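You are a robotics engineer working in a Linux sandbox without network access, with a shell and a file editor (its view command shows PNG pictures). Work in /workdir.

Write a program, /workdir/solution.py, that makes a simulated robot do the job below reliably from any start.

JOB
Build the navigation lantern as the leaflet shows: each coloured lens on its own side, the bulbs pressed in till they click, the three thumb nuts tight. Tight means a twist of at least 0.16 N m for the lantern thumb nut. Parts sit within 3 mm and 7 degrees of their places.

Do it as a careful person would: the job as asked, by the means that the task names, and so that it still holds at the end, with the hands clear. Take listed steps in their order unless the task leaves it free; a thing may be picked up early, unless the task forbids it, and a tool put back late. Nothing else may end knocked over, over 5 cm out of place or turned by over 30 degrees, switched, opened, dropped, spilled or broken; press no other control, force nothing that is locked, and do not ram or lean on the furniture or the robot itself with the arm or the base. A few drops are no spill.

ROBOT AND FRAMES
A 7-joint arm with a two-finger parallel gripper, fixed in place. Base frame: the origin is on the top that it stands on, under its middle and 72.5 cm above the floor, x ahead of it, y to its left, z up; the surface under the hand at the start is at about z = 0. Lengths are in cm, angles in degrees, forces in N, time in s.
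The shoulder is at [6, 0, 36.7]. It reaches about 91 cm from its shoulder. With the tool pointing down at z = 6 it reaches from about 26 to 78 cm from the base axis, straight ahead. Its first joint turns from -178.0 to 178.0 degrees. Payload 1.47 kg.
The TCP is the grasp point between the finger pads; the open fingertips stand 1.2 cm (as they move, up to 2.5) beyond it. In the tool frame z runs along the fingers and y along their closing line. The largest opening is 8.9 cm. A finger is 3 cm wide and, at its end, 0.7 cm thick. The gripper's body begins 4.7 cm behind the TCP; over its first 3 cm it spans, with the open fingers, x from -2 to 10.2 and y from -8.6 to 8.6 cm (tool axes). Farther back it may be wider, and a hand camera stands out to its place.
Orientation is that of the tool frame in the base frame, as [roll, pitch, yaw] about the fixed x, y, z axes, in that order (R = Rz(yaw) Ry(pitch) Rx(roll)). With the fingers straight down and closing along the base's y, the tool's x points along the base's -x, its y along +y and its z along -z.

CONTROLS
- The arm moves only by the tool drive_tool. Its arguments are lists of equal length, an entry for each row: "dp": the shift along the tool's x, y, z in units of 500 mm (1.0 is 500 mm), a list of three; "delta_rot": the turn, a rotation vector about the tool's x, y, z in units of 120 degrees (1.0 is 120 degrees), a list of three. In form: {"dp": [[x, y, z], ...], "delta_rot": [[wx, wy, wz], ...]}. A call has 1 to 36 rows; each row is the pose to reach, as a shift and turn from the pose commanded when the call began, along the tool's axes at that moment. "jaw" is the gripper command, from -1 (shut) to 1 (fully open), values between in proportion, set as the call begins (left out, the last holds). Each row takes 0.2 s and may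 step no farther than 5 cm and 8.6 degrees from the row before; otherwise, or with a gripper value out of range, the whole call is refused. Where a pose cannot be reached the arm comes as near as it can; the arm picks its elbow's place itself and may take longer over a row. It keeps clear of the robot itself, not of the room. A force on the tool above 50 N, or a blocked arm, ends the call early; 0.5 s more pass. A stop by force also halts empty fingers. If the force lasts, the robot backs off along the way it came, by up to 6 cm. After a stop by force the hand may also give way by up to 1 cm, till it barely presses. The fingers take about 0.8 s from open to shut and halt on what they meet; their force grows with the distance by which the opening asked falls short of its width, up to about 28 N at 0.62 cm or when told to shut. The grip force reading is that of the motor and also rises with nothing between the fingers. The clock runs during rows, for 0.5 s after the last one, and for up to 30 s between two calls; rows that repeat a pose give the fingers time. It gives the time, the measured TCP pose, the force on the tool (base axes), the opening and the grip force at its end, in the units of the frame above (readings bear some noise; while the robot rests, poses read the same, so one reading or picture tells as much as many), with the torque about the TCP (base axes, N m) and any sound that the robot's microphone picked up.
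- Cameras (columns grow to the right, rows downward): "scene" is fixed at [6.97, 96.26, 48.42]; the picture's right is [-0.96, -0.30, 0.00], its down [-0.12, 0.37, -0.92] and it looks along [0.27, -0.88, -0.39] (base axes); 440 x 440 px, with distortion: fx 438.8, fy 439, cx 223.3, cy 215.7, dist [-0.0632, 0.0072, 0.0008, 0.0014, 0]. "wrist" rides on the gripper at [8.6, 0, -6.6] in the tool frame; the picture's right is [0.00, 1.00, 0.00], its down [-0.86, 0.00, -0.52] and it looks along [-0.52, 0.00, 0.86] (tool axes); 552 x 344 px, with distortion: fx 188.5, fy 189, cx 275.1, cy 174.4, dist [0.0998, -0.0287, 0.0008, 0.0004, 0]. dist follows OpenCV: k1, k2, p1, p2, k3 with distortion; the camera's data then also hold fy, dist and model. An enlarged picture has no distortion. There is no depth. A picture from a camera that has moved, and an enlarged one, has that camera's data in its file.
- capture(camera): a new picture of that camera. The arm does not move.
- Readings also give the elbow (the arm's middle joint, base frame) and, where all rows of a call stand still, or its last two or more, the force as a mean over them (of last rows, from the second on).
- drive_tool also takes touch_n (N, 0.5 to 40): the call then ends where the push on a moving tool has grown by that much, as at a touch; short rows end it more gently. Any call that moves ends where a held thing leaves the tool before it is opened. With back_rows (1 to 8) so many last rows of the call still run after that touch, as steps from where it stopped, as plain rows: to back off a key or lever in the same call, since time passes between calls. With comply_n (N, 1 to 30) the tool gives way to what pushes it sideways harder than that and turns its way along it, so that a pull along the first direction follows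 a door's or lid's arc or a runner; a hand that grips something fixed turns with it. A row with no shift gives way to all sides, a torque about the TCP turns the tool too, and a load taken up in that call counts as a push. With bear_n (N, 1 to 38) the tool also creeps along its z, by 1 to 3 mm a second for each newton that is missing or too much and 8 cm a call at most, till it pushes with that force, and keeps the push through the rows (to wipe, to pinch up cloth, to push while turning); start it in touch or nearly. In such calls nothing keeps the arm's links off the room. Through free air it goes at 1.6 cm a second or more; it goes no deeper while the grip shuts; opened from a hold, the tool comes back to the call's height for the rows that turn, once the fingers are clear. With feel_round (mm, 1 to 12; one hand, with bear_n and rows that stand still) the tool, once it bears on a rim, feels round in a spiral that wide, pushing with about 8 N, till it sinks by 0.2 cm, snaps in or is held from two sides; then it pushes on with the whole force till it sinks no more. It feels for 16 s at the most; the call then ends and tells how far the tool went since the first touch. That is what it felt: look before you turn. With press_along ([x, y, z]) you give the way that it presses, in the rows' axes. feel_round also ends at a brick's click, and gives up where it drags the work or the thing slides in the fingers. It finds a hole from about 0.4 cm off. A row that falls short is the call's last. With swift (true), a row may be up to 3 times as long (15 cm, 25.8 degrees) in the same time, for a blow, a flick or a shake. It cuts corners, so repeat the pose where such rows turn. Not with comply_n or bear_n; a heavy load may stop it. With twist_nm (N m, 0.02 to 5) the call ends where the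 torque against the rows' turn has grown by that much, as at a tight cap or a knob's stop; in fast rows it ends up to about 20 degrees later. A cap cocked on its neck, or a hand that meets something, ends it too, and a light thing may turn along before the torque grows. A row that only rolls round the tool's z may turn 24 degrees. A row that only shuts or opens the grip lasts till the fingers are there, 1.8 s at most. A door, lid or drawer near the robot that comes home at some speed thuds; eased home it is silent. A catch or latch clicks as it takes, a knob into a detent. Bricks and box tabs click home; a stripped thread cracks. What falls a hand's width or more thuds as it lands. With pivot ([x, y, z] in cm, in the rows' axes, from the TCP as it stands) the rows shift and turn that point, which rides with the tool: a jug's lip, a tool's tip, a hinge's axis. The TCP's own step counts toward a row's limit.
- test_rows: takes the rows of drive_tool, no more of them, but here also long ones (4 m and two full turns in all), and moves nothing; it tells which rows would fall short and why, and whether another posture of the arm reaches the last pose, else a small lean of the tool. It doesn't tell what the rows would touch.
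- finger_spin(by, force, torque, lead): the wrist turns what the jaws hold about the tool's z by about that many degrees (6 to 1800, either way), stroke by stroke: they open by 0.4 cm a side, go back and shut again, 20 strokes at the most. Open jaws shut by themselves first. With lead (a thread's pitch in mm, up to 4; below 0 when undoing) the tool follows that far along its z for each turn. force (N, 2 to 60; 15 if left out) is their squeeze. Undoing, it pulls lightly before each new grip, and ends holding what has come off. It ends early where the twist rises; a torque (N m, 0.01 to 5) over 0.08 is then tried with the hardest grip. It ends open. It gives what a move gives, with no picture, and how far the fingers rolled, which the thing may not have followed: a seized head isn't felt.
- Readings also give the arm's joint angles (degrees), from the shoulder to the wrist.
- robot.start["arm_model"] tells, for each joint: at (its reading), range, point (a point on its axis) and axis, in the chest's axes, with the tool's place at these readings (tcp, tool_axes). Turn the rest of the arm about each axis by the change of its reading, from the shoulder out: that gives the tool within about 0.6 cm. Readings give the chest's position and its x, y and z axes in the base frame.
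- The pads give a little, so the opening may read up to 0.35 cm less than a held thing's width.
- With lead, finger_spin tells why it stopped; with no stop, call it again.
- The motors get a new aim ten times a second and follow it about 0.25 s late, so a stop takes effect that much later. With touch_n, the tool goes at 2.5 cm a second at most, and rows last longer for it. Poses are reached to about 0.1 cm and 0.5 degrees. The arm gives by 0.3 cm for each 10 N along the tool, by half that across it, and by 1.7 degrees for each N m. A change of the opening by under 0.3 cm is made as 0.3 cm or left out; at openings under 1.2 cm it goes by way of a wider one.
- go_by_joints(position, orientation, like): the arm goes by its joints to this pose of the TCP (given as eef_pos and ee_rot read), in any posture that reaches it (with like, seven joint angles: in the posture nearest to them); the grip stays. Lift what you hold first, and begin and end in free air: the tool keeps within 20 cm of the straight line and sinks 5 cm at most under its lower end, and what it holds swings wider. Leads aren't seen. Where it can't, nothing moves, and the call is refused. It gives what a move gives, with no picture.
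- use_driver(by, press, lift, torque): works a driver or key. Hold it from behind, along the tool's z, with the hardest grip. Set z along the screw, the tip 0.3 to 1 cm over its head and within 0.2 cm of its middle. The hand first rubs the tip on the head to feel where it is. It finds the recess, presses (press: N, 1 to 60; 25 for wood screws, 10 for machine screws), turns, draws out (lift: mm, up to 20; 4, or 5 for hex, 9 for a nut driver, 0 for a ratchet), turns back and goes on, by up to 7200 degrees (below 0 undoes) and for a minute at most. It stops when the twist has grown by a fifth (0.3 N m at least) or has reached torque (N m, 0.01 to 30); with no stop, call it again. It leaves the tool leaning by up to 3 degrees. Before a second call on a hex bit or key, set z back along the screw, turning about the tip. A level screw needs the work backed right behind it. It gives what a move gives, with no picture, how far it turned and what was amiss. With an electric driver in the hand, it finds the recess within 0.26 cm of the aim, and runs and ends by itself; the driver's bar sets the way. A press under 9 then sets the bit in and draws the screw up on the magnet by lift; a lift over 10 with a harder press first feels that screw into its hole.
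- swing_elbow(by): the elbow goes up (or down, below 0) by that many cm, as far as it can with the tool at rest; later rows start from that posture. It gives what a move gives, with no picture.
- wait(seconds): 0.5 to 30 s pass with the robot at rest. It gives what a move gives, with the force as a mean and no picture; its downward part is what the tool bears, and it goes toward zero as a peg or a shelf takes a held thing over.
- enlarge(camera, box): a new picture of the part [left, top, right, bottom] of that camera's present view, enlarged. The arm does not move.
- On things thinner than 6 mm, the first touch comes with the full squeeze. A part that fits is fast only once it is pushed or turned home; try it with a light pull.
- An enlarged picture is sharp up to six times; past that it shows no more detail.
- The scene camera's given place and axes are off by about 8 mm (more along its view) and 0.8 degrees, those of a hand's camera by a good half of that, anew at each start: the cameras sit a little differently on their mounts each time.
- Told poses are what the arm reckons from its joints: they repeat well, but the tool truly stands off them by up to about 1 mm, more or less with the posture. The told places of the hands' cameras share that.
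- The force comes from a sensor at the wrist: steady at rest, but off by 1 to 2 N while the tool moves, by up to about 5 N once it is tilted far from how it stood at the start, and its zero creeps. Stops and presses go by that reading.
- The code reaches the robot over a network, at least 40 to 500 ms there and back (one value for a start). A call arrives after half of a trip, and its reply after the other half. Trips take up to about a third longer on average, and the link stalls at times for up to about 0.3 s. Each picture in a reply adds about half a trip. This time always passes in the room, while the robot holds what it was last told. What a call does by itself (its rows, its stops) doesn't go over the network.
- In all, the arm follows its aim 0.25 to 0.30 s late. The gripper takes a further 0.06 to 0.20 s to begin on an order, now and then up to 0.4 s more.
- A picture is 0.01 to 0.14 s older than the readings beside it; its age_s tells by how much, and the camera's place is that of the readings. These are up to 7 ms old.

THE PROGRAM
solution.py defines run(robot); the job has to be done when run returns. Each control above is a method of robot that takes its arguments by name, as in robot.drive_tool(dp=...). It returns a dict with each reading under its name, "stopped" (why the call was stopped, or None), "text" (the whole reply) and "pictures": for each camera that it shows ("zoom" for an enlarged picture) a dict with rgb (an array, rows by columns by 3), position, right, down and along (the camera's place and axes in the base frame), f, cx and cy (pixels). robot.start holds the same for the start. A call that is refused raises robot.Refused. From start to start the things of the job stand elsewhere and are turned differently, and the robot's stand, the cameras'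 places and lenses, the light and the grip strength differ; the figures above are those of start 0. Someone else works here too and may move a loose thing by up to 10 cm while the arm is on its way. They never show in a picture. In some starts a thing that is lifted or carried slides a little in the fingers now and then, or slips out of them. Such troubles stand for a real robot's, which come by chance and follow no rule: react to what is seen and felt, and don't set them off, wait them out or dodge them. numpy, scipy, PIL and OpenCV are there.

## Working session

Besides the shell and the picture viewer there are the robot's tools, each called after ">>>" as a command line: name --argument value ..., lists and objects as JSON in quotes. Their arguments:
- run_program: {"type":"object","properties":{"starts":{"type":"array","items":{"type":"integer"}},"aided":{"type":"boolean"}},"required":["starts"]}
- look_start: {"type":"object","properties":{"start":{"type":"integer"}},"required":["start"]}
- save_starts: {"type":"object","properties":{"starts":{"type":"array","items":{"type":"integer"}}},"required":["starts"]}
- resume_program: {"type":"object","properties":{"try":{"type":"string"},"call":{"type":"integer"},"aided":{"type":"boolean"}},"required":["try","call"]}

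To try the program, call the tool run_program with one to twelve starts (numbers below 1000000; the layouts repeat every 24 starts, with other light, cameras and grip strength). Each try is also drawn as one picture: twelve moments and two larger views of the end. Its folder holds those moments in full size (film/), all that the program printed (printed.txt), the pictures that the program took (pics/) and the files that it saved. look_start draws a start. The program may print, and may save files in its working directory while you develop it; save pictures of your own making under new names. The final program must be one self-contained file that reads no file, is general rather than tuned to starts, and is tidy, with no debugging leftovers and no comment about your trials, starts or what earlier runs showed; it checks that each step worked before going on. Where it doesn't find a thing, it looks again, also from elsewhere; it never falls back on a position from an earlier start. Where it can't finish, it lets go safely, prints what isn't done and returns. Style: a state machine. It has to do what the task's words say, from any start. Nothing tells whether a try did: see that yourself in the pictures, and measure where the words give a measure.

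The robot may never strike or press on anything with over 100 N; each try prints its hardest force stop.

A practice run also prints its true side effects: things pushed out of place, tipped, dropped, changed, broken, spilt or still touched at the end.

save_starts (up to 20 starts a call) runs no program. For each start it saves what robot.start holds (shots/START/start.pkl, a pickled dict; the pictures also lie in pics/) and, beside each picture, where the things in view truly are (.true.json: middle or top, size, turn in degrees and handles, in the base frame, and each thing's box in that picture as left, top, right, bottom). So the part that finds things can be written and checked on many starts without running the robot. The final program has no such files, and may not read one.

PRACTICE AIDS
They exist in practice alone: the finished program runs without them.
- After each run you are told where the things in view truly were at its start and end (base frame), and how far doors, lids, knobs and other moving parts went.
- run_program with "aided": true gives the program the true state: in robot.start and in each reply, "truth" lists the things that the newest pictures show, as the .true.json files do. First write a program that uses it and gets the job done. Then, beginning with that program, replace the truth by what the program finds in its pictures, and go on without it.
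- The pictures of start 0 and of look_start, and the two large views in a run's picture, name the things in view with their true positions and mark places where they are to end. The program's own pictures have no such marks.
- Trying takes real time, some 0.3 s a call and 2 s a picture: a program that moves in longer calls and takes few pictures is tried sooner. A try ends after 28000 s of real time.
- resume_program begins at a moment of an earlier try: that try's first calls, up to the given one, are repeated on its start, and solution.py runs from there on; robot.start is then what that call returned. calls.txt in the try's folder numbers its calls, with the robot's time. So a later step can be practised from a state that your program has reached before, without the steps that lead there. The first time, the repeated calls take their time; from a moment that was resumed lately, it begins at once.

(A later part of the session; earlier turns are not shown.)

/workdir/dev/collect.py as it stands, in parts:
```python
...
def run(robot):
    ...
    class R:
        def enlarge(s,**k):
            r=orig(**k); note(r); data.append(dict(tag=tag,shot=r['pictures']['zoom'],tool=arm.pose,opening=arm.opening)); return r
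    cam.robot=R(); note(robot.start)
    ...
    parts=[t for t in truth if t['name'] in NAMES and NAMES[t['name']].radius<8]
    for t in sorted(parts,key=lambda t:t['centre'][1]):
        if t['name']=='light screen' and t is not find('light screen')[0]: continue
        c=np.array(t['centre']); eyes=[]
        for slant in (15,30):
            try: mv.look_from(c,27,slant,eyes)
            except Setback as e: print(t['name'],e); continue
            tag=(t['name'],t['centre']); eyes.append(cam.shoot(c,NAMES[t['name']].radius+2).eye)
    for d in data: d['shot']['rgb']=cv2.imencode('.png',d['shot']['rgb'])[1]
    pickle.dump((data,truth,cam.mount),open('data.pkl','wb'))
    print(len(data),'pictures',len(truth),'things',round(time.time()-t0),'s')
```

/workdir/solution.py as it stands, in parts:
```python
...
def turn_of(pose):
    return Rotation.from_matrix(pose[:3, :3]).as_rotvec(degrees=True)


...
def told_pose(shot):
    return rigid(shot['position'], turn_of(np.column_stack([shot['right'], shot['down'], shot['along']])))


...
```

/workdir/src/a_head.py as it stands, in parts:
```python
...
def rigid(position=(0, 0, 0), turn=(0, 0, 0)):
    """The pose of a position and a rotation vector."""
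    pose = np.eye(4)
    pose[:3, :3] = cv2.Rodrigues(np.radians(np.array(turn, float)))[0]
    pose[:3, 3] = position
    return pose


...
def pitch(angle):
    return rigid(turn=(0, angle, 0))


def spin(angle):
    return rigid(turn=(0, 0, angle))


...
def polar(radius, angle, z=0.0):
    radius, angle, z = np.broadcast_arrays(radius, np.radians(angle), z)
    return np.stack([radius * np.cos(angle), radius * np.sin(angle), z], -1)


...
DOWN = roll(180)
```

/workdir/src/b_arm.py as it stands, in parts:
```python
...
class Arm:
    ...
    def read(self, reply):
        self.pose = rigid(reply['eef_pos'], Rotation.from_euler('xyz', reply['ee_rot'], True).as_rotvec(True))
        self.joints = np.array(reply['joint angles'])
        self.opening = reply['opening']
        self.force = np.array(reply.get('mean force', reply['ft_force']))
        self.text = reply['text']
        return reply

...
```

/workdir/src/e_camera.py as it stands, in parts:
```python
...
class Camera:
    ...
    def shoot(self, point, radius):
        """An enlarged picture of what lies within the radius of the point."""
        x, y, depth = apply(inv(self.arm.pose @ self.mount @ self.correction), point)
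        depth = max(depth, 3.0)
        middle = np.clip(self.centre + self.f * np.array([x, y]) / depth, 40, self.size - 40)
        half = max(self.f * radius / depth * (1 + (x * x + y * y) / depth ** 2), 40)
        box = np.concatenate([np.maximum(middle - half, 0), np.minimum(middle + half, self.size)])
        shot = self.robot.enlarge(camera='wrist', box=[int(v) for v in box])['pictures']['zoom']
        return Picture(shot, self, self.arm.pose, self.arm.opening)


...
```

```bash
cd /workdir && cat > dev/ld.py <<'E'
import sys,pickle,glob,os
sys.path.insert(0,'/workdir')
import numpy as np, cv2
def load(s):
    f=sorted(glob.glob(f'/workdir/runs/*_start{s}/data.pkl'))[-1]
    data,truth,mount=pickle.load(open(f,'rb'))
    return data,truth,mount
def rgb(d): return cv2.imdecode(d['shot']['rgb'],1)
def sheet(ims,cols,size=300,out='/workdir/pics/v.png'):
    t=[]
    for im in ims:
        k=size/max(im.shape[:2]); r=cv2.resize(im,None,fx=k,fy=k,interpolation=cv2.INTER_AREA)
        c=np.zeros((size,size,3),np.uint8); c[:r.shape[0],:r.shape[1]]=r[:size,:size]; t.append(c)
    while len(t)%cols: t.append(np.zeros_like(t[0]))
    cv2.imwrite(out,np.vstack([np.hstack(t[i:i+cols]) for i in range(0,len(t),cols)])[...,::-1])
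E
python3 - <<'E'
import sys; sys.path.insert(0,'/workdir/dev')
from ld import *
data,truth,mount=load(0)
for i,d in enumerate(data): print(i,d['tag'],rgb(d).shape,round(d['shot']['f']),np.round(d['shot']['position'],0),end=' | ')
sheet([rgb(d) for d in data[:3]],2,760)
E
du -sh runs/019_start0; df -h /workdir | tail -1
```

```text
0 high (347, 552, 3) 200 [50. -0. 54.] | 1 high (347, 552, 3) 200 [ 31. -36.  54.] | 2 high (347, 552, 3) 200 [31. 36. 54.] | 3 base (347, 552, 3) 507 [44. 10. 36.] | 4 rings (347, 552, 3) 830 [43. 10. 36.] | 5 base (347, 552, 3) 403 [32. 20. 27.] | 6 rings (347, 552, 3) 830 [32. 20. 27.] | 7 base (347, 552, 3) 398 [19. 20. 23.] | 8 rings (347, 552, 3) 830 [19. 20. 23.] | 9 base (347, 552, 3) 403 [39. -5. 27.] | 10 rings (347, 552, 3) 830 [39. -5. 27.] | 11 base (347, 552, 3) 405 [26.  0. 29.] | 12 rings (347, 552, 3) 830 [26.  0. 29.] | 13 parts board (347, 552, 3) 271 [ 31. -19.  38.] | 14 parts board tile (347, 552, 3) 446 [ 31. -19.  38.] | 15 parts board tile (347, 552, 3) 430 [ 31. -19.  38.] | 16 parts board tile (347, 552, 3) 386 [ 31. -19.  38.] | 17 parts board tile (347, 552, 3) 511 [ 31. -19.  38.] | 18 parts board (347, 552, 3) 272 [26. -1. 33.] | 19 parts board tile (347, 552, 3) 428 [26. -1. 33.] | 20 parts board tile (347, 552, 3) 405 [26. -1. 33.] | 21 parts board tile (347, 552, 3) 451 [26. -1. 33.] | 22 parts board tile (347, 552, 3) 397 [26. -1. 33.] | 23 lens board (347, 552, 3) 270 [31. 33. 38.] | 24 lens board tile (347, 552, 3) 430 [31. 33. 38.] | 25 lens board tile (347, 552, 3) 511 [31. 33. 38.] | 26 lens board tile (347, 552, 3) 446 [31. 33. 38.] | 27 lens board tile (347, 552, 3) 386 [31. 33. 38.] | 28 lens board (347, 552, 3) 271 [45. 19. 33.] | 29 lens board tile (347, 552, 3) 411 [45. 19. 33.] | 30 lens board tile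 (347, 552, 3) 625 [45. 19. 33.] | 31 lens board tile (347, 552, 3) 382 [45. 19. 33.] | 32 lens board tile (347, 552, 3) 414 [45. 19. 33.] | 33 ('lantern bulb', [31.5, -35.5, 0.8]) (347, 552, 3) 830 [ 35. -29.  27.] | 34 ('lantern bulb', [31.5, -35.5, 0.8]) (347, 552, 3) 830 [ 20. -42.  24.] | 35 ('lantern thumb nut', [33.3, -31.0, 1.7]) (347, 552, 3) 830 [ 31. -40.  27.] | 36 ('lantern thumb nut', [33.3, -31.0, 1.7]) (347, 552, 3) 830 [ 45. -38.  25.] | 37 ('lantern thumb nut', [38.0, -24.9, 1.7]) (347, 552, 3) 830 [ 46. -30.  27.] | 38 ('lantern thumb nut', [38.0, -24.9, 1.7]) (347, 552, 3) 830 [ 34. -38.  25.] | 39 ('lantern bulb', [26.5, -21.5, 2.7]) (347, 552, 3) 830 [ 29. -30.  28.] | 40 ('lantern bulb', [26.5, -21.5, 2.7]) (347, 552, 3) 830 [ 40. -22.  26.] | 41 ('lantern bulb', [28.8, -17.2, 1.7]) (347, 552, 3) 830 [ 38. -20.  27.] | 42 ('lantern bulb', [28.8, -17.2, 1.7]) (347, 552, 3) 830 [ 29. -31.  25.] | 43 ('middle deck', [39.3, -15.4, 2.6]) (347, 552, 3) 522 [ 46. -22.  28.] | 44 ('middle deck', [39.3, -15.4, 2.6]) (347, 552, 3) 518 [51. -9. 26.] | 45 ('light screen', [20.5, -10.5, 3.1]) (347, 552, 3) 830 [ 32. -17.  27.] | 46 ('light screen', [20.5, -10.5, 3.1]) (347, 552, 3) 830 [39. -6. 22.] | 47 ('lantern bulb', [31.8, -4.1, 0.8]) (347, 552, 3) 830 [41. -4. 26.] | 48 ('lantern bulb', [31.8, -4.1, 0.8]) (347, 552, 3) 830 [35.  9. 24.] | 49 ('round anchor lens', [40.0, 21.6, 3.2]) (347, 552, 3) 801 [42. 25. 30.] | 50 ('round anchor lens', [40.0, 21.6, 3.2]) (347, 552, 3) 801 [28. 28. 27.] | 51 ('red port lens', [20.5, 23.0, 3.2]) (347, 552, 3) 666 [14. 29. 29.] | 52 ('red port lens', [20.5, 23.0, 3.2]) (347, 552, 3) 666 [27. 35. 27.] | 53 ('white stern lens', [26.6, 25.5, 3.2]) (347, 552, 3) 606 [33. 32. 29.] | 54 ('white stern lens', [26.6, 25.5, 3.2])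 (347, 552, 3) 606 [20. 37. 27.] | 55 ('green starboard lens', [20.5, 36.5, 3.2]) (347, 552, 3) 666 [18. 45. 29.] | 56 ('green starboard lens', [20.5, 36.5, 3.2]) (347, 552, 3) 666 [32. 43. 27.] | 57 ('lantern top', [37.6, 43.0, 2.6]) (347, 552, 3) 518 [44. 49. 28.] | 58 ('lantern top', [37.6, 43.0, 2.6]) (347, 552, 3) 518 [31. 55. 26.] | 39M	runs/019_start0
/dev/vda        252G  1.6G   80G   2% /
```

View /workdir/pics/v.png

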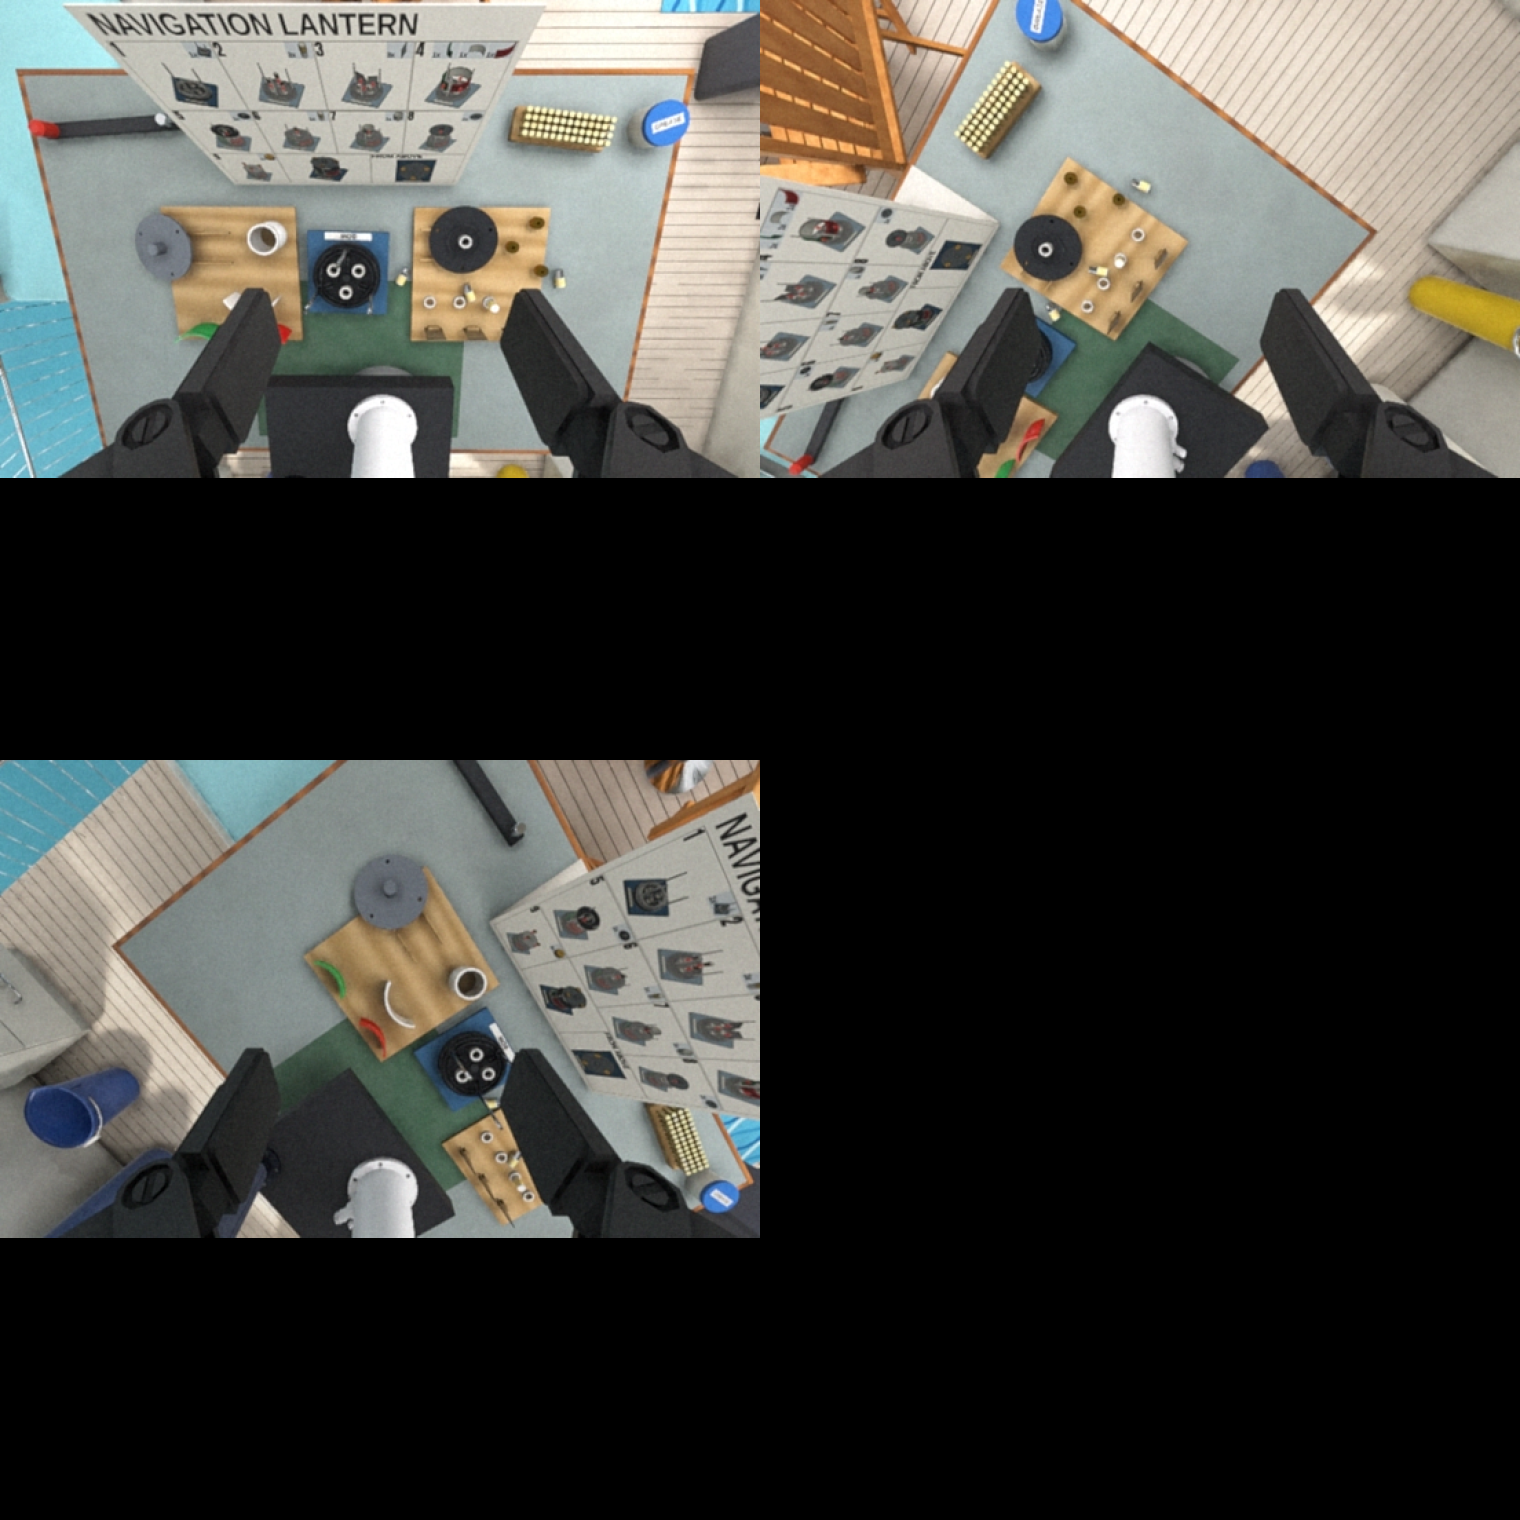

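```bash
cd /workdir && python3 - <<'E'
import sys; sys.path.insert(0,'/workdir/dev')
from ld import *
from solution import *
data,truth,mount=load(0)
for i in (0,13,14,15,16,17,33):
    d=data[i]; s=d['shot']
    print(i,round(s['f'],1),round(s['cx'],1),round(s['cy'],1),np.round(turn_of(inv(d['tool']@mount)@told_pose(s)),2),np.round((inv(d['tool']@mount)@told_pose(s))[:3,3],3), s.keys())
sheet([rgb(data[i]) for i in (3,4,5,6,13,14,33,34,35,36,45,46)],3,500)
im=cv2.imread('/workdir/pics/v.png'); rows=[im[k*500:k*500+315] for k in range(4)]; cv2.imwrite('/workdir/pics/v.png',np.vstack(rows))
E
```

```text
0 199.9 275.4 175.0 [-0.06  0.16  0.1 ] [0.15  0.092 0.044] dict_keys(['position', 'right', 'down', 'along', 'f', 'cx', 'cy', 'age_s', 'rgb'])
13 270.6 277.4 222.2 [ 0.08 -0.01 -0.02] [ 0.083 -0.063  0.014] dict_keys(['position', 'right', 'down', 'along', 'f', 'cx', 'cy', 'age_s', 'rgb'])
14 445.5 228.0 388.5 [ 0.08 -0.01 -0.02] [ 0.083 -0.063  0.014] dict_keys(['position', 'right', 'down', 'along', 'f', 'cx', 'cy', 'age_s', 'rgb'])
15 429.8 112.4 210.2 [ 0.08 -0.02 -0.02] [ 0.089 -0.055  0.015] dict_keys(['position', 'right', 'down', 'along', 'f', 'cx', 'cy', 'age_s', 'rgb'])
16 386.3 431.6 288.2 [ 0.08 -0.02 -0.03] [ 0.089 -0.053  0.006] dict_keys(['position', 'right', 'down', 'along', 'f', 'cx', 'cy', 'age_s', 'rgb'])
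17 511.1 327.3 79.1 [ 0.08 -0.03 -0.03] [ 0.089 -0.053  0.006] dict_keys(['position', 'right', 'down', 'along', 'f', 'cx', 'cy', 'age_s', 'rgb'])
33 830.4 280.8 335.0 [ 0.03 -0.01  0.  ] [ 0.06  -0.009  0.071] dict_keys(['position', 'right', 'down', 'along', 'f', 'cx', 'cy', 'age_s', 'rgb'])
```

View /workdir/pics/v.png

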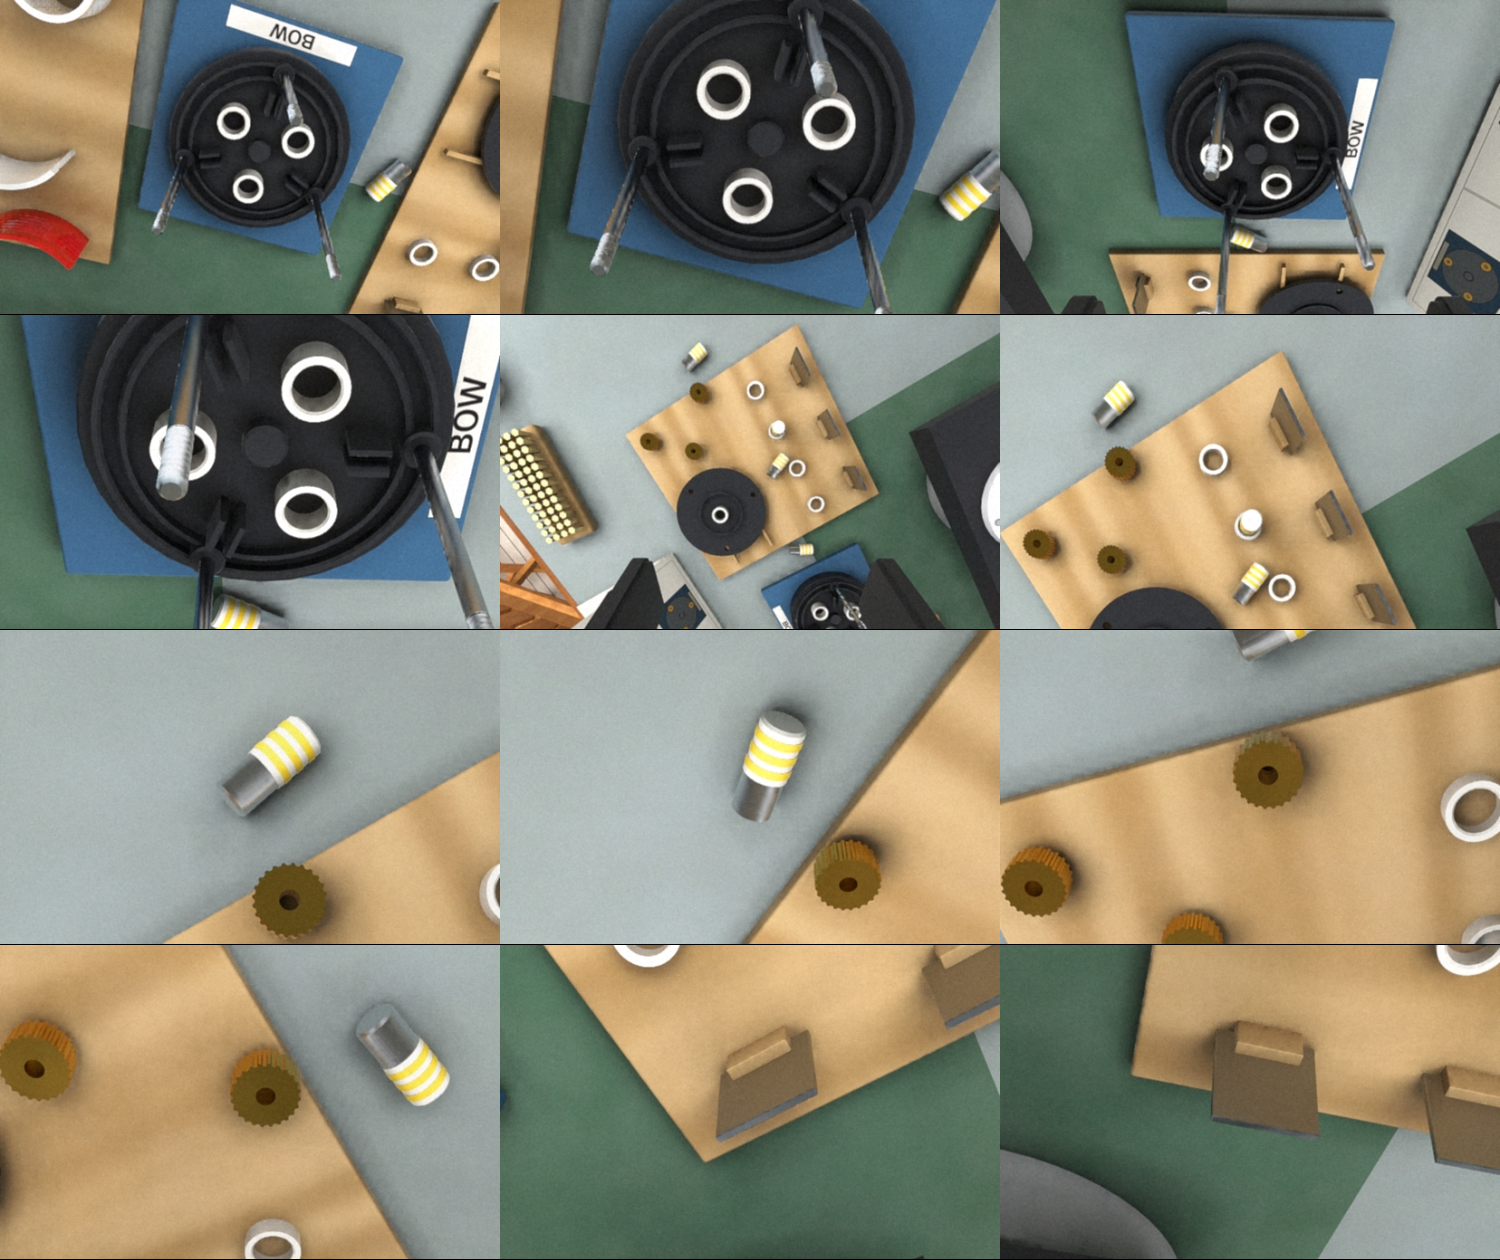

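```bash
cd /workdir && python3 - <<'E'
import sys; sys.path.insert(0,'/workdir/dev')
from ld import *
from solution import *
data,truth,mount=load(0)
print(mount.round(3))
for i,az in enumerate((0,-55,55)):
    g=rigid(np.array([6,0,0])+polar(38,az,45))@spin(az)@DOWN@pitch(20)
    d=data[i]; a=inv(g)@told_pose(d['shot'])@inv(mount); b=inv(g)@d['tool']
    print(a[:3,3].round(3),turn_of(a).round(2),b[:3,3].round(3),turn_of(b).round(2))
E
sed -n 1,14p runs/019_start0/calls.txt | cut -c1-250
sed -i 's/half = max(self.f \* radius \/ depth \* (1 + (x \* x + y \* y) \/ depth \*\* 2), 40)/half = max(self.f * radius \/ depth * (1 + (x * x + y * y) \/ depth ** 2), 30)/' src/e_camera.py
python3 - <<'E'
s=open('/workdir/dev/collect.py').read()
s=s.replace("    for d in data: d['shot']","    print(list(orig(camera='wrist',box=[0,0,100,100]).keys()))\n    for d in data: d['shot']") if 0 else s
s=s.replace("data.append(dict(tag=tag,","data.append(dict(keys=list(r.keys()),text=r['text'][:300],tag=tag,")
open('/workdir/dev/collect.py','w').write(s)
E
cat src/a_head.py src/b_arm.py src/c_shapes.py src/d_world.py src/e_camera.py src/g_motion.py dev/collect.py > solution.py
```

```text
[[ 1.000e-03 -8.560e-01 -5.170e-01  8.718e+00]
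 [ 1.000e+00  1.000e-03 -1.000e-03 -8.000e-02]
 [ 2.000e-03 -5.170e-01  8.560e-01 -6.655e+00]
 [ 0.000e+00  0.000e+00  0.000e+00  1.000e+00]]
[-0.045  0.212 -0.018] [-0.12 -0.26 -0.19] [0.063 0.04  0.002] [ 0.07 -0.2  -0.19]
[-0.01   0.187  0.039] [-0.14 -0.15  0.01] [ 0.03  -0.007  0.011] [-0.  -0.2  0. ]
[-0.147  0.06   0.016] [-0.2   0.1  -0.14] [ 0.011 -0.065  0.057] [-0.03  0.2  -0.19]
1 1.2 s drive_tool
2 4.7 s go_by_joints
3 4.8 s enlarge
4 6.8 s go_by_joints
5 6.9 s enlarge
6 10.0 s go_by_joints
7 10.0 s enlarge
8 12.7 s drive_tool
9 13.8 s go_by_joints
10 13.9 s enlarge
11 13.9 s enlarge
12 17.1 s drive_tool
13 17.9 s go_by_joints
14 18.0 s enlarge
```

>>> run_program --starts '[1,2,3,4,6,8,11,17]' --aided true

```text
start 1: the program ran to its end; ended at 166 s after 135 calls; force stops 0; side effects: none; picture: runs/020_start1/film.png
truly, at the start (base frame, cm): lantern base middle [38.9, -24.3, 7.5], turned 97.0 degrees; red port lens middle [19.0, -6.8, 3.2], turned -89.0 degrees; light screen middle [20.5, -40.5, 3.1], turned -90.0 degrees; white stern lens middle [23.2, 3.4, 3.2], turned -94.0 degrees; light screen middle [20.5, -48.5, 3.1], turned -90.0 degrees; green starboard lens middle [18.7, 6.7, 3.2], turned -89.0 degrees; light screen middle [20.5, -56.5, 3.1], turned -90.0 degrees; middle deck middle [35.8, -41.5, 2.6], turned 0.0 degrees; round anchor lens middle [40.5, -9.4, 3.2], turned 43.0 degrees; lantern top middle [37.8, 11.1, 2.9], turned 67.0 degrees; lantern bulb middle [46.7, -39.1, 1.3], turned 28.0 degrees; lantern bulb middle [37.0, -50.9, 1.7], turned 49.0 degrees; lantern bulb middle [42.6, -64.9, 0.8], turned -84.0 degrees; lantern bulb middle [30.8, -66.7, 0.8], turned -1.0 degrees; lantern thumb nut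 middle [38.7, -55.4, 1.7], turned -154.0 degrees; lantern thumb nut middle [40.0, -61.3, 1.7], turned 166.0 degrees
truly, at the end (base frame, cm): lantern base middle [38.9, -24.3, 7.5], turned 97.0 degrees; red port lens middle [19.0, -6.8, 3.2], turned -89.0 degrees; light screen middle [20.5, -40.5, 3.1], turned -90.0 degrees; white stern lens middle [23.2, 3.4, 3.2], turned -94.0 degrees; light screen middle [20.5, -48.5, 3.1], turned -90.0 degrees; green starboard lens middle [18.7, 6.7, 3.2], turned -89.0 degrees; light screen middle [20.5, -56.5, 3.1], turned -90.0 degrees; middle deck middle [35.8, -41.5, 2.6], turned 0.0 degrees; round anchor lens middle [40.5, -9.4, 3.2], turned 43.0 degrees; lantern top middle [37.8, 11.1, 2.9], turned 67.0 degrees; lantern bulb middle [46.7, -39.1, 1.3], turned 28.0 degrees; lantern bulb middle [37.0, -50.9, 1.7], turned 49.0 degrees; lantern bulb middle [42.6, -64.9, 0.8], turned -84.0 degrees; lantern bulb middle [30.8, -66.7, 0.8], turned -1.0 degrees; lantern thumb nut middle [38.7, -55.4, 1.7], turned -154.0 degrees; lantern thumb nut middle [40.0, -61.3, 1.7], turned 166.0 degrees
3 screens [ 31.5 -49. ]
59 pictures 16 things 179 s

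start 2: the program ran to its end; ended at 191 s after 141 calls; force stops 0; side effects: none; picture: runs/020_start2/film.png
truly, at the start (base frame, cm): lantern base middle [30.6, 7.0, 7.5], turned -88.0 degrees; light screen middle [20.5, -10.5, 3.1], turned -90.0 degrees; white stern lens middle [29.2, 32.5, 3.2], turned 50.0 degrees; light screen middle [20.5, -18.5, 3.1], turned -90.0 degrees; light screen middle [20.5, -26.5, 3.1], turned -90.0 degrees; middle deck middle [37.1, -14.9, 2.6], turned -179.0 degrees; round anchor lens middle [41.2, 22.1, 3.2], turned -152.0 degrees; lantern top middle [46.3, 40.8, 2.2], turned 32.0 degrees; lantern bulb middle [37.9, -25.3, 1.7], turned 160.0 degrees; lantern bulb middle [45.0, -26.2, 1.7], turned 23.0 degrees; lantern bulb middle [26.5, -21.5, 2.7], turned -90.0 degrees; lantern bulb middle [31.8, -30.1, 1.7], turned 148.0 degrees; lantern thumb nut middle [32.5, -24.5, 1.7], turned -90.0 degrees; lantern thumb nut middle [40.6, -31.4, 1.7], turned 103.0 degrees; lantern thumb nut middle [39.7, -5.0, 1.0], turned -122.0 degrees; lens board middle [31.5, 31.3, 0.8], turned -96.0 degrees
truly, at the end (base frame, cm): lantern base middle [30.6, 7.0, 7.5], turned -88.0 degrees; red port lens middle [19.9, 25.4, 3.2], turned -96.0 degrees; light screen middle [20.5, -10.5, 3.1], turned -90.0 degrees; white stern lens middle [29.2, 32.5, 3.2], turned 50.0 degrees; light screen middle [20.5, -18.5, 3.1], turned -90.0 degrees; green starboard lens middle [21.2, 38.8, 3.2], turned -96.0 degrees; light screen middle [20.5, -26.5, 3.1], turned -90.0 degrees; middle deck middle [37.1, -14.9, 2.6], turned -179.0 degrees; round anchor lens middle [41.2, 22.1, 3.2], turned -152.0 degrees; lantern top middle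 [46.3, 40.8, 2.2], turned 32.0 degrees; lantern bulb middle [37.9, -25.3, 1.7], turned 160.0 degrees; lantern bulb middle [45.0, -26.2, 1.7], turned 23.0 degrees; lantern bulb middle [26.5, -21.5, 2.7], turned -90.0 degrees; lantern bulb middle [31.8, -30.1, 1.7], turned 148.0 degrees; lantern thumb nut middle [32.5, -24.5, 1.7], turned -90.0 degrees; lantern thumb nut middle [40.6, -31.4, 1.7], turned 103.0 degrees
3 screens [ 31.5 -19. ]
61 pictures 22 things 195 s

start 3: the program ran to its end; ended at 170 s after 137 calls; force stops 0; side effects: none; picture: runs/020_start3/film.png
truly, at the start (base frame, cm): lantern base middle [31.2, 5.3, 7.5], turned -11.0 degrees; red port lens middle [20.5, 23.0, 3.2], turned -90.0 degrees; light screen middle [20.5, -10.5, 3.1], turned -90.0 degrees; white stern lens middle [30.0, 30.9, 3.2], turned 81.0 degrees; light screen middle [20.5, -18.5, 3.1], turned -90.0 degrees; green starboard lens middle [20.5, 36.5, 3.2], turned -90.0 degrees; light screen middle [20.5, -26.5, 3.1], turned -90.0 degrees; middle deck middle [38.3, -13.2, 2.6], turned -90.0 degrees; round anchor lens middle [38.9, 23.8, 3.2], turned -141.0 degrees; lantern top middle [43.4, 43.2, 2.4], turned -114.0 degrees; lantern bulb middle [40.9, -24.7, 1.7], turned -24.0 degrees; lantern bulb middle [35.1, -33.4, 1.2], turned -125.0 degrees; lantern bulb middle [26.5, -21.5, 2.7], turned -90.0 degrees; lantern bulb middle [31.8, -34.6, 0.8], turned 19.0 degrees; lantern thumb nut middle [32.5, -24.5, 1.7], turned -90.0 degrees; lantern thumb nut middle [39.9, -29.7, 1.7], turned 13.0 degrees
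truly, at the end (base frame, cm): lantern base middle [31.2, 5.3, 7.5], turned -11.0 degrees; red port lens middle [20.5, 23.0, 3.2], turned -90.0 degrees; light screen middle [20.5, -10.5, 3.1], turned -90.0 degrees; white stern lens middle [30.0, 30.9, 3.2], turned 81.0 degrees; light screen middle [20.5, -18.5, 3.1], turned -90.0 degrees; green starboard lens middle [20.5, 36.5, 3.2], turned -90.0 degrees; light screen middle [20.5, -26.5, 3.1], turned -90.0 degrees; middle deck middle [38.3, -13.2, 2.6], turned -90.0 degrees; round anchor lens middle [38.9, 23.8, 3.2], turned -141.0 degrees; lantern top middle [43.4, 43.2, 2.4], turned -114.0 degrees; lantern bulb middle [40.9, -24.7, 1.7], turned -24.0 degrees; lantern bulb middle [35.1, -33.4, 1.2], turned -125.0 degrees; lantern bulb middle [26.5, -21.5, 2.7], turned -90.0 degrees; lantern bulb middle [31.8, -34.6, 0.8], turned 19.0 degrees; lantern thumb nut middle [32.5, -24.5, 1.7], turned -90.0 degrees; lantern thumb nut middle [39.9, -29.7, 1.7], turned 13.0 degrees
3 screens [ 31.5 -19. ]
59 pictures 16 things 180 s

start 4: the program ran to its end; ended at 160 s after 133 calls; force stops 0; side effects: none; picture: runs/020_start4/film.png
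truly, at the start (base frame, cm): lantern base middle [35.5, 5.6, 7.5], turned 89.0 degrees; red port lens middle [19.8, 23.3, 3.2], turned -92.0 degrees; light screen middle [20.5, -10.5, 3.1], turned -90.0 degrees; white stern lens middle [25.9, 23.6, 3.2], turned -92.0 degrees; light screen middle [20.5, -18.5, 3.1], turned -90.0 degrees; green starboard lens middle [20.3, 36.8, 3.2], turned -92.0 degrees; light screen middle [20.5, -26.5, 3.1], turned -90.0 degrees; middle deck middle [38.3, -13.2, 2.6], turned -90.0 degrees; round anchor lens middle [41.0, 23.5, 3.2], turned 73.0 degrees; lantern top middle [35.7, 39.9, 2.9], turned -78.0 degrees; lantern bulb middle [26.5, -9.5, 2.7], turned -90.0 degrees; lantern bulb middle [24.3, -6.1, 1.7], turned 0.0 degrees; lantern bulb middle [35.2, -28.4, 1.7], turned 143.0 degrees; lantern bulb middle [26.5, -27.5, 2.7], turned -90.0 degrees; lantern thumb nut middle [35.3, -24.0, 1.7], turned 7.0 degrees; lantern thumb nut middle [35.9, -33.5, 1.2], turned 177.0 degrees
truly, at the end (base frame, cm): lantern base middle [35.5, 5.6, 7.5], turned 89.0 degrees; red port lens middle [19.8, 23.3, 3.2], turned -92.0 degrees; light screen middle [20.5, -10.5, 3.1], turned -90.0 degrees; white stern lens middle [25.9, 23.6, 3.2], turned -92.0 degrees; light screen middle [20.5, -18.5, 3.1], turned -90.0 degrees; green starboard lens middle [20.3, 36.8, 3.2], turned -92.0 degrees; light screen middle [20.5, -26.5, 3.1], turned -90.0 degrees; middle deck middle [38.3, -13.2, 2.6], turned -90.0 degrees; round anchor lens middle [41.0, 23.5, 3.2], turned 73.0 degrees; lantern top middle [35.7, 39.9, 2.9], turned -78.0 degrees; lantern bulb middle [26.5, -9.5, 2.7], turned -90.0 degrees; lantern bulb middle [24.3, -6.1, 1.7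], turned 0.0 degrees; lantern bulb middle [35.2, -28.4, 1.7], turned 143.0 degrees; lantern bulb middle [26.5, -27.5, 2.7], turned -90.0 degrees; lantern thumb nut middle [35.3, -24.0, 1.7], turned 7.0 degrees; lantern thumb nut middle [35.9, -33.5, 1.2], turned 177.0 degrees
3 screens [ 31.5 -19. ]
59 pictures 16 things 174 s

start 6: the program ran to its end; ended at 195 s after 136 calls; force stops 0; side effects: none; picture: runs/020_start6/film.png
truly, at the start (base frame, cm): lantern base middle [36.3, -31.3, 7.5], turned 177.0 degrees; red port lens middle [52.6, -20.1, 3.2], turned -176.0 degrees; light screen middle [19.5, -20.5, 3.1], turned 180.0 degrees; white stern lens middle [52.2, -32.2, 3.2], turned 162.0 degrees; light screen middle [11.5, -20.5, 3.1], turned 180.0 degrees; green starboard lens middle [66.1, -19.0, 3.2], turned -176.0 degrees; light screen middle [3.5, -20.5, 3.1], turned 180.0 degrees; middle deck middle [16.8, -38.3, 2.6], turned 180.0 degrees; round anchor lens middle [55.9, -43.7, 3.2], turned -102.0 degrees; lantern top middle [73.6, -30.3, 2.5], turned 96.0 degrees; lantern bulb middle [22.6, -23.5, 1.7], turned -168.0 degrees; lantern bulb middle [-1.9, -42.8, 1.7], turned -57.0 degrees; lantern bulb middle [8.5, -26.5, 2.7], turned 180.0 degrees; lantern bulb middle [-6.1, -25.8, 0.8], turned 0.0 degrees; lantern thumb nut middle [5.5, -36.3, 1.7], turned -58.0 degrees; lantern thumb nut middle [6.3, -46.3, 1.1], turned -10.0 degrees
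truly, at the end (base frame, cm): lantern base middle [36.3, -31.3, 7.5], turned 177.0 degrees; red port lens middle [52.6, -20.1, 3.2], turned -176.0 degrees; light screen middle [19.5, -20.5, 3.1], turned 180.0 degrees; white stern lens middle [52.2, -32.2, 3.2], turned 162.0 degrees; light screen middle [11.5, -20.5, 3.1], turned 180.0 degrees; green starboard lens middle [66.1, -19.0, 3.2], turned -176.0 degrees; light screen middle [3.5, -20.5, 3.1], turned 180.0 degrees; middle deck middle [16.8, -38.3, 2.6], turned 180.0 degrees; round anchor lens middle [55.9, -43.7, 3.2], turned -102.0 degrees; lantern top middle [73.6, -30.3, 2.5], turned 96.0 degrees; lantern bulb middle [22.6, -23.5, 1.7], turned -168.0 degrees; lantern bulb middle [-1.9, -42.8, 1.7], turned -57.0 degrees; lantern bulb middle [8.5, -26.5, 2.7], turned 180.0 degrees; lantern bulb middle [-6.1, -25.8, 0.8], turned 0.0 degrees; lantern thumb nut middle [5.5, -36.3, 1.7], turned -58.0 degrees; lantern thumb nut middle [6.3, -46.3, 1.1], turned -10.0 degrees
3 screens [ 11.  -31.5]
59 pictures 16 things 201 s

start 8: the program ran to its end; ended at 157 s after 133 calls; force stops 0; side effects: none; picture: runs/020_start8/film.png
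truly, at the start (base frame, cm): lantern base middle [46.0, 4.3, 7.5], turned -135.0 degrees; red port lens middle [53.7, 24.7, 3.2], turned -138.0 degrees; light screen middle [28.3, -0.7, 3.1], turned -135.0 degrees; white stern lens middle [58.2, 20.5, 3.2], turned -138.0 degrees; light screen middle [22.6, -6.4, 3.1], turned -135.0 degrees; green starboard lens middle [63.7, 33.8, 3.2], turned -138.0 degrees; light screen middle [17.0, -12.0, 3.1], turned -135.0 degrees; middle deck middle [38.4, -19.9, 2.6], turned 39.0 degrees; round anchor lens middle [65.2, 6.0, 3.2], turned -13.0 degrees; lantern top middle [74.9, 25.2, 2.9], turned -24.0 degrees; lantern bulb middle [44.6, -9.1, 1.3], turned 100.0 degrees; lantern bulb middle [33.4, -34.0, 0.8], turned -1.0 degrees; lantern bulb middle [33.8, -7.2, 1.7], turned -22.0 degrees; lantern bulb middle [14.8, -23.8, 0.8], turned -67.0 degrees; lantern thumb nut middle [34.4, -31.0, 1.1], turned 35.0 degrees; lantern thumb nut middle [25.5, -29.5, 1.1], turned -134.0 degrees
truly, at the end (base frame, cm): lantern base middle [46.0, 4.3, 7.5], turned -135.0 degrees; red port lens middle [53.7, 24.7, 3.2], turned -138.0 degrees; light screen middle [28.3, -0.7, 3.1], turned -135.0 degrees; white stern lens middle [58.2, 20.5, 3.2], turned -138.0 degrees; light screen middle [22.6, -6.4, 3.1], turned -135.0 degrees; green starboard lens middle [63.7, 33.8, 3.2], turned -138.0 degrees; light screen middle [17.0, -12.0, 3.1], turned -135.0 degrees; middle deck middle [38.4, -19.9, 2.6], turned 39.0 degrees; round anchor lens middle [65.2, 6.0, 3.2], turned -13.0 degrees; lantern top middle [74.9, 25.2, 2.9], turned -24.0 degrees; lantern bulb middle [44.6, -9.1, 1.3], turned 100.0 degrees; lantern bulb middle [33.4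, -34.0, 0.8], turned -1.0 degrees; lantern bulb middle [33.8, -7.2, 1.7], turned -22.0 degrees; lantern bulb middle [14.8, -23.8, 0.8], turned -67.0 degrees; lantern thumb nut middle [34.4, -31.0, 1.1], turned 35.0 degrees; lantern thumb nut middle [25.5, -29.5, 1.1], turned -134.0 degrees
3 screens [ 30.1 -14.5]
59 pictures 16 things 173 s

start 11: the program ran to its end; ended at 160 s after 136 calls; force stops 0; side effects: none; picture: runs/020_start11/film.png
truly, at the start (base frame, cm): lantern base middle [29.2, -35.3, 7.5], turned -92.0 degrees; red port lens middle [20.5, -15.7, 3.2], turned -90.0 degrees; light screen middle [20.5, -50.5, 3.1], turned -90.0 degrees; white stern lens middle [36.0, -16.0, 3.2], turned 106.0 degrees; light screen middle [20.5, -58.5, 3.1], turned -90.0 degrees; green starboard lens middle [20.6, -2.2, 3.2], turned -90.0 degrees; light screen middle [20.5, -66.5, 3.1], turned -90.0 degrees; middle deck middle [38.3, -53.2, 2.6], turned -90.0 degrees; round anchor lens middle [44.1, -23.0, 2.8], turned 120.0 degrees; lantern top middle [36.4, 3.3, 2.8], turned -30.0 degrees; lantern bulb middle [56.0, -65.4, 0.8], turned 0.0 degrees; lantern bulb middle [26.5, -55.5, 2.7], turned -90.0 degrees; lantern bulb middle [26.5, -61.5, 2.7], turned -90.0 degrees; lantern bulb middle [29.1, -69.0, 1.7], turned -154.0 degrees; lantern thumb nut middle [32.5, -64.5, 1.7], turned -90.0 degrees; lantern thumb nut middle [36.9, -65.0, 1.7], turned 99.0 degrees
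truly, at the end (base frame, cm): lantern base middle [29.2, -35.3, 7.5], turned -92.0 degrees; red port lens middle [20.5, -15.7, 3.2], turned -90.0 degrees; light screen middle [20.5, -50.5, 3.1], turned -90.0 degrees; white stern lens middle [36.0, -16.0, 3.2], turned 106.0 degrees; light screen middle [20.5, -58.5, 3.1], turned -90.0 degrees; green starboard lens middle [20.6, -2.2, 3.2], turned -90.0 degrees; light screen middle [20.5, -66.5, 3.1], turned -90.0 degrees; middle deck middle [38.3, -53.2, 2.6], turned -90.0 degrees; round anchor lens middle [44.1, -23.0, 2.8], turned 120.0 degrees; lantern top middle [36.4, 3.3, 2.8], turned -30.0 degrees; lantern bulb middle [56.0, -65.4, 0.8], turned 0.0 degrees; lantern bulb middle [26.5, -55.5, 2.7], turned -90.0 degrees; lantern bulb middle [26.5, -61.5, 2.7], turned -90.0 degrees; lantern bulb middle [29.1, -69.0, 1.7], turned -154.0 degrees; lantern thumb nut middle [32.5, -64.5, 1.7], turned -90.0 degrees; lantern thumb nut middle [36.9, -65.0, 1.7], turned 99.0 degrees
3 screens [ 31.5 -59. ]
59 pictures 16 things 167 s

start 17: the program ran to its end; ended at 164 s after 134 calls; force stops 0; side effects: none; picture: runs/020_start17/film.png
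truly, at the start (base frame, cm): lantern base middle [29.5, 45.5, 7.5], turned -90.0 degrees; red port lens middle [19.8, 62.2, 3.2], turned -86.0 degrees; light screen middle [20.5, 29.5, 3.1], turned -90.0 degrees; white stern lens middle [34.6, 63.8, 3.2], turned 179.0 degrees; light screen middle [20.5, 21.5, 3.1], turned -90.0 degrees; green starboard lens middle [18.9, 75.7, 3.2], turned -86.0 degrees; light screen middle [20.5, 13.5, 3.1], turned -90.0 degrees; middle deck middle [38.3, 26.8, 2.6], turned -90.0 degrees; round anchor lens middle [43.4, 56.1, 2.8], turned -106.0 degrees; lantern top middle [30.7, 78.4, 2.7], turned 164.0 degrees; lantern bulb middle [26.5, 30.5, 2.7], turned -90.0 degrees; lantern bulb middle [40.2, 11.0, 1.7], turned -166.0 degrees; lantern bulb middle [45.3, 10.6, 1.7], turned 94.0 degrees; lantern bulb middle [31.4, 3.5, 0.8], turned 121.0 degrees; lantern thumb nut middle [35.4, 16.2, 1.7], turned -177.0 degrees; lantern thumb nut middle [42.6, 16.7, 1.7], turned 55.0 degrees
truly, at the end (base frame, cm): lantern base middle [29.5, 45.5, 7.5], turned -90.0 degrees; red port lens middle [19.8, 62.2, 3.2], turned -86.0 degrees; light screen middle [20.5, 29.5, 3.1], turned -90.0 degrees; white stern lens middle [34.6, 63.8, 3.2], turned 179.0 degrees; light screen middle [20.5, 21.5, 3.1], turned -90.0 degrees; green starboard lens middle [18.9, 75.7, 3.2], turned -86.0 degrees; light screen middle [20.5, 13.5, 3.1], turned -90.0 degrees; middle deck middle [38.3, 26.8, 2.6], turned -90.0 degrees; round anchor lens middle [43.4, 56.1, 2.8], turned -106.0 degrees; lantern top middle [30.7, 78.4, 2.7], turned 164.0 degrees; lantern bulb middle [26.5, 30.5, 2.7], turned -90.0 degrees; lantern bulb middle [40.2, 11.0, 1.7],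 turned -166.0 degrees; lantern bulb middle [45.3, 10.6, 1.7], turned 94.0 degrees; lantern bulb middle [31.4, 3.5, 0.8], turned 121.0 degrees; lantern thumb nut middle [35.4, 16.2, 1.7], turned -177.0 degrees; lantern thumb nut middle [42.6, 16.7, 1.7], turned 55.0 degrees
3 screens [31.5 21. ]
59 pictures 16 things 170 s
```

```bash
cd /workdir && python3 - <<'E'
import sys; sys.path.insert(0,'/workdir/dev')
from ld import *
from solution import *
np.set_printoptions(suppress=True,linewidth=200)
for s in (0,1,2,3,4,6,8,11,17):
    data,truth,mount=load(s)
    seen={}
    for d in data: seen.setdefault(d['tool'].tobytes(),d)
    M=[inv(d['tool'])@told_pose(d['shot']) for d in seen.values()]
    V=np.array([np.r_[m[:3,3],turn_of(inv(M[0])@m)] for m in M])
    print(s,len(M),'mean',V.mean(0)[:3].round(3),'sd',V.std(0).round(3),'start',mount[:3,3].round(3), np.mean([m[:3,2] for m in M],0).round(4))
print(data[5]['keys'],data[5]['text'])
st=pickle.load(open('shots/0/start.pkl','rb')); print(st.keys(), {k:v for k,v in st['pictures']['wrist'].items() if k!='rgb'})
E
```

```text
0 38 mean [ 8.628  0.022 -6.641] sd [0.068 0.067 0.023 0.057 0.047 0.042] start [ 8.718 -0.08  -6.655] [-0.517   0.0005  0.856 ]
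1 38 mean [ 8.623  0.041 -6.644] sd [0.074 0.06  0.04  0.068 0.087 0.071] start [ 8.75 -0.02 -6.65] [-0.5181 -0.0003  0.8553]
2 40 mean [ 8.635  0.043 -6.649] sd [0.077 0.062 0.025 0.036 0.045 0.034] start [ 8.67 -0.13 -6.66] [-0.5169 -0.0002  0.856 ]
3 38 mean [ 8.654  0.035 -6.648] sd [0.076 0.057 0.021 0.057 0.041 0.038] start [ 8.64  -0.087 -6.65 ] [-0.5171  0.      0.8559]
4 38 mean [ 8.625 -0.034 -6.645] sd [0.07  0.057 0.019 0.055 0.054 0.034] start [ 8.7    0.065 -6.66 ] [-0.5167 -0.0004  0.8562]
6 38 mean [ 8.696 -0.004 -6.643] sd [0.07  0.089 0.04  0.049 0.047 0.045] start [ 8.562 -0.1   -6.665] [-0.5166  0.0001  0.8562]
8 38 mean [ 8.647 -0.065 -6.638] sd [0.074 0.047 0.027 0.05  0.04  0.035] start [ 8.58   0.092 -6.68 ] [-0.5173  0.0006  0.8558]
11 38 mean [ 8.624 -0.032 -6.644] sd [0.052 0.05  0.024 0.078 0.068 0.059] start [ 8.6   0.05 -6.63] [-0.5164 -0.0003  0.8563]
17 38 mean [ 8.621 -0.043 -6.641] sd [0.062 0.063 0.034 0.046 0.034 0.041] start [ 8.76  0.   -6.66] [-0.5169  0.0001  0.856 ]
['stopped', 'text', '2.14 times; it has an f, cx and cy of its own', 'truth', 'pictures'] 2.14 times; it has an f, cx and cy of its own
dict_keys(['stopped', 'text', 'clock', 'eef_pos', 'ee_rot', 'ft_force', 'wrist_torque', 'opening', 'gripper_force', 'joint angles', 'elbow', 'chest position', 'chest axes', 'pictures', 'arm_model']) {'position': array([36.99, 11.4 , 37.96]), 'right': array([-0.0006,  1.    , -0.0015]), 'down': array([0.8552, 0.0013, 0.5183]), 'along': array([ 0.5183, -0.001 , -0.8552]), 'f': 188.5, 'cx': 275.1, 'cy': 174.4, 'fy': 189.0, 'dist': array([ 0.0998, -0.0287,  0.0008,  0.0004,  0.    ]), 'model': 'radial', 'age_s': 0.022}
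```

```bash
cd /workdir && cat >> dev/ld.py <<'E'
def sheet(ims,cols,w=500,out='/workdir/pics/v.png'):
    h=round(w*347/552); t=[cv2.resize(im,(w,h),interpolation=cv2.INTER_AREA) for im in ims]
    while len(t)%cols: t.append(np.zeros_like(t[0]))
    cv2.imwrite(out,np.vstack([np.hstack(t[i:i+cols]) for i in range(0,len(t),cols)])[...,::-1])
STARTS=[0,1,2,3,4,6,8,11,17]
E
python3 - <<'E'
import sys; sys.path.insert(0,'/workdir/dev')
from ld import *
ims=[]
for s,k in zip(STARTS[1:],(1,0,0,0,1,0,1,2)):
    data,truth,mount=load(s); ims.append(rgb(data[k]))
for s in (1,6,8,11): 
    data,truth,mount=load(s); ims.append(rgb([d for d in data if d['tag']=='parts board'][0]))
sheet(ims,3,552)
E
```

```text
(no output)
```

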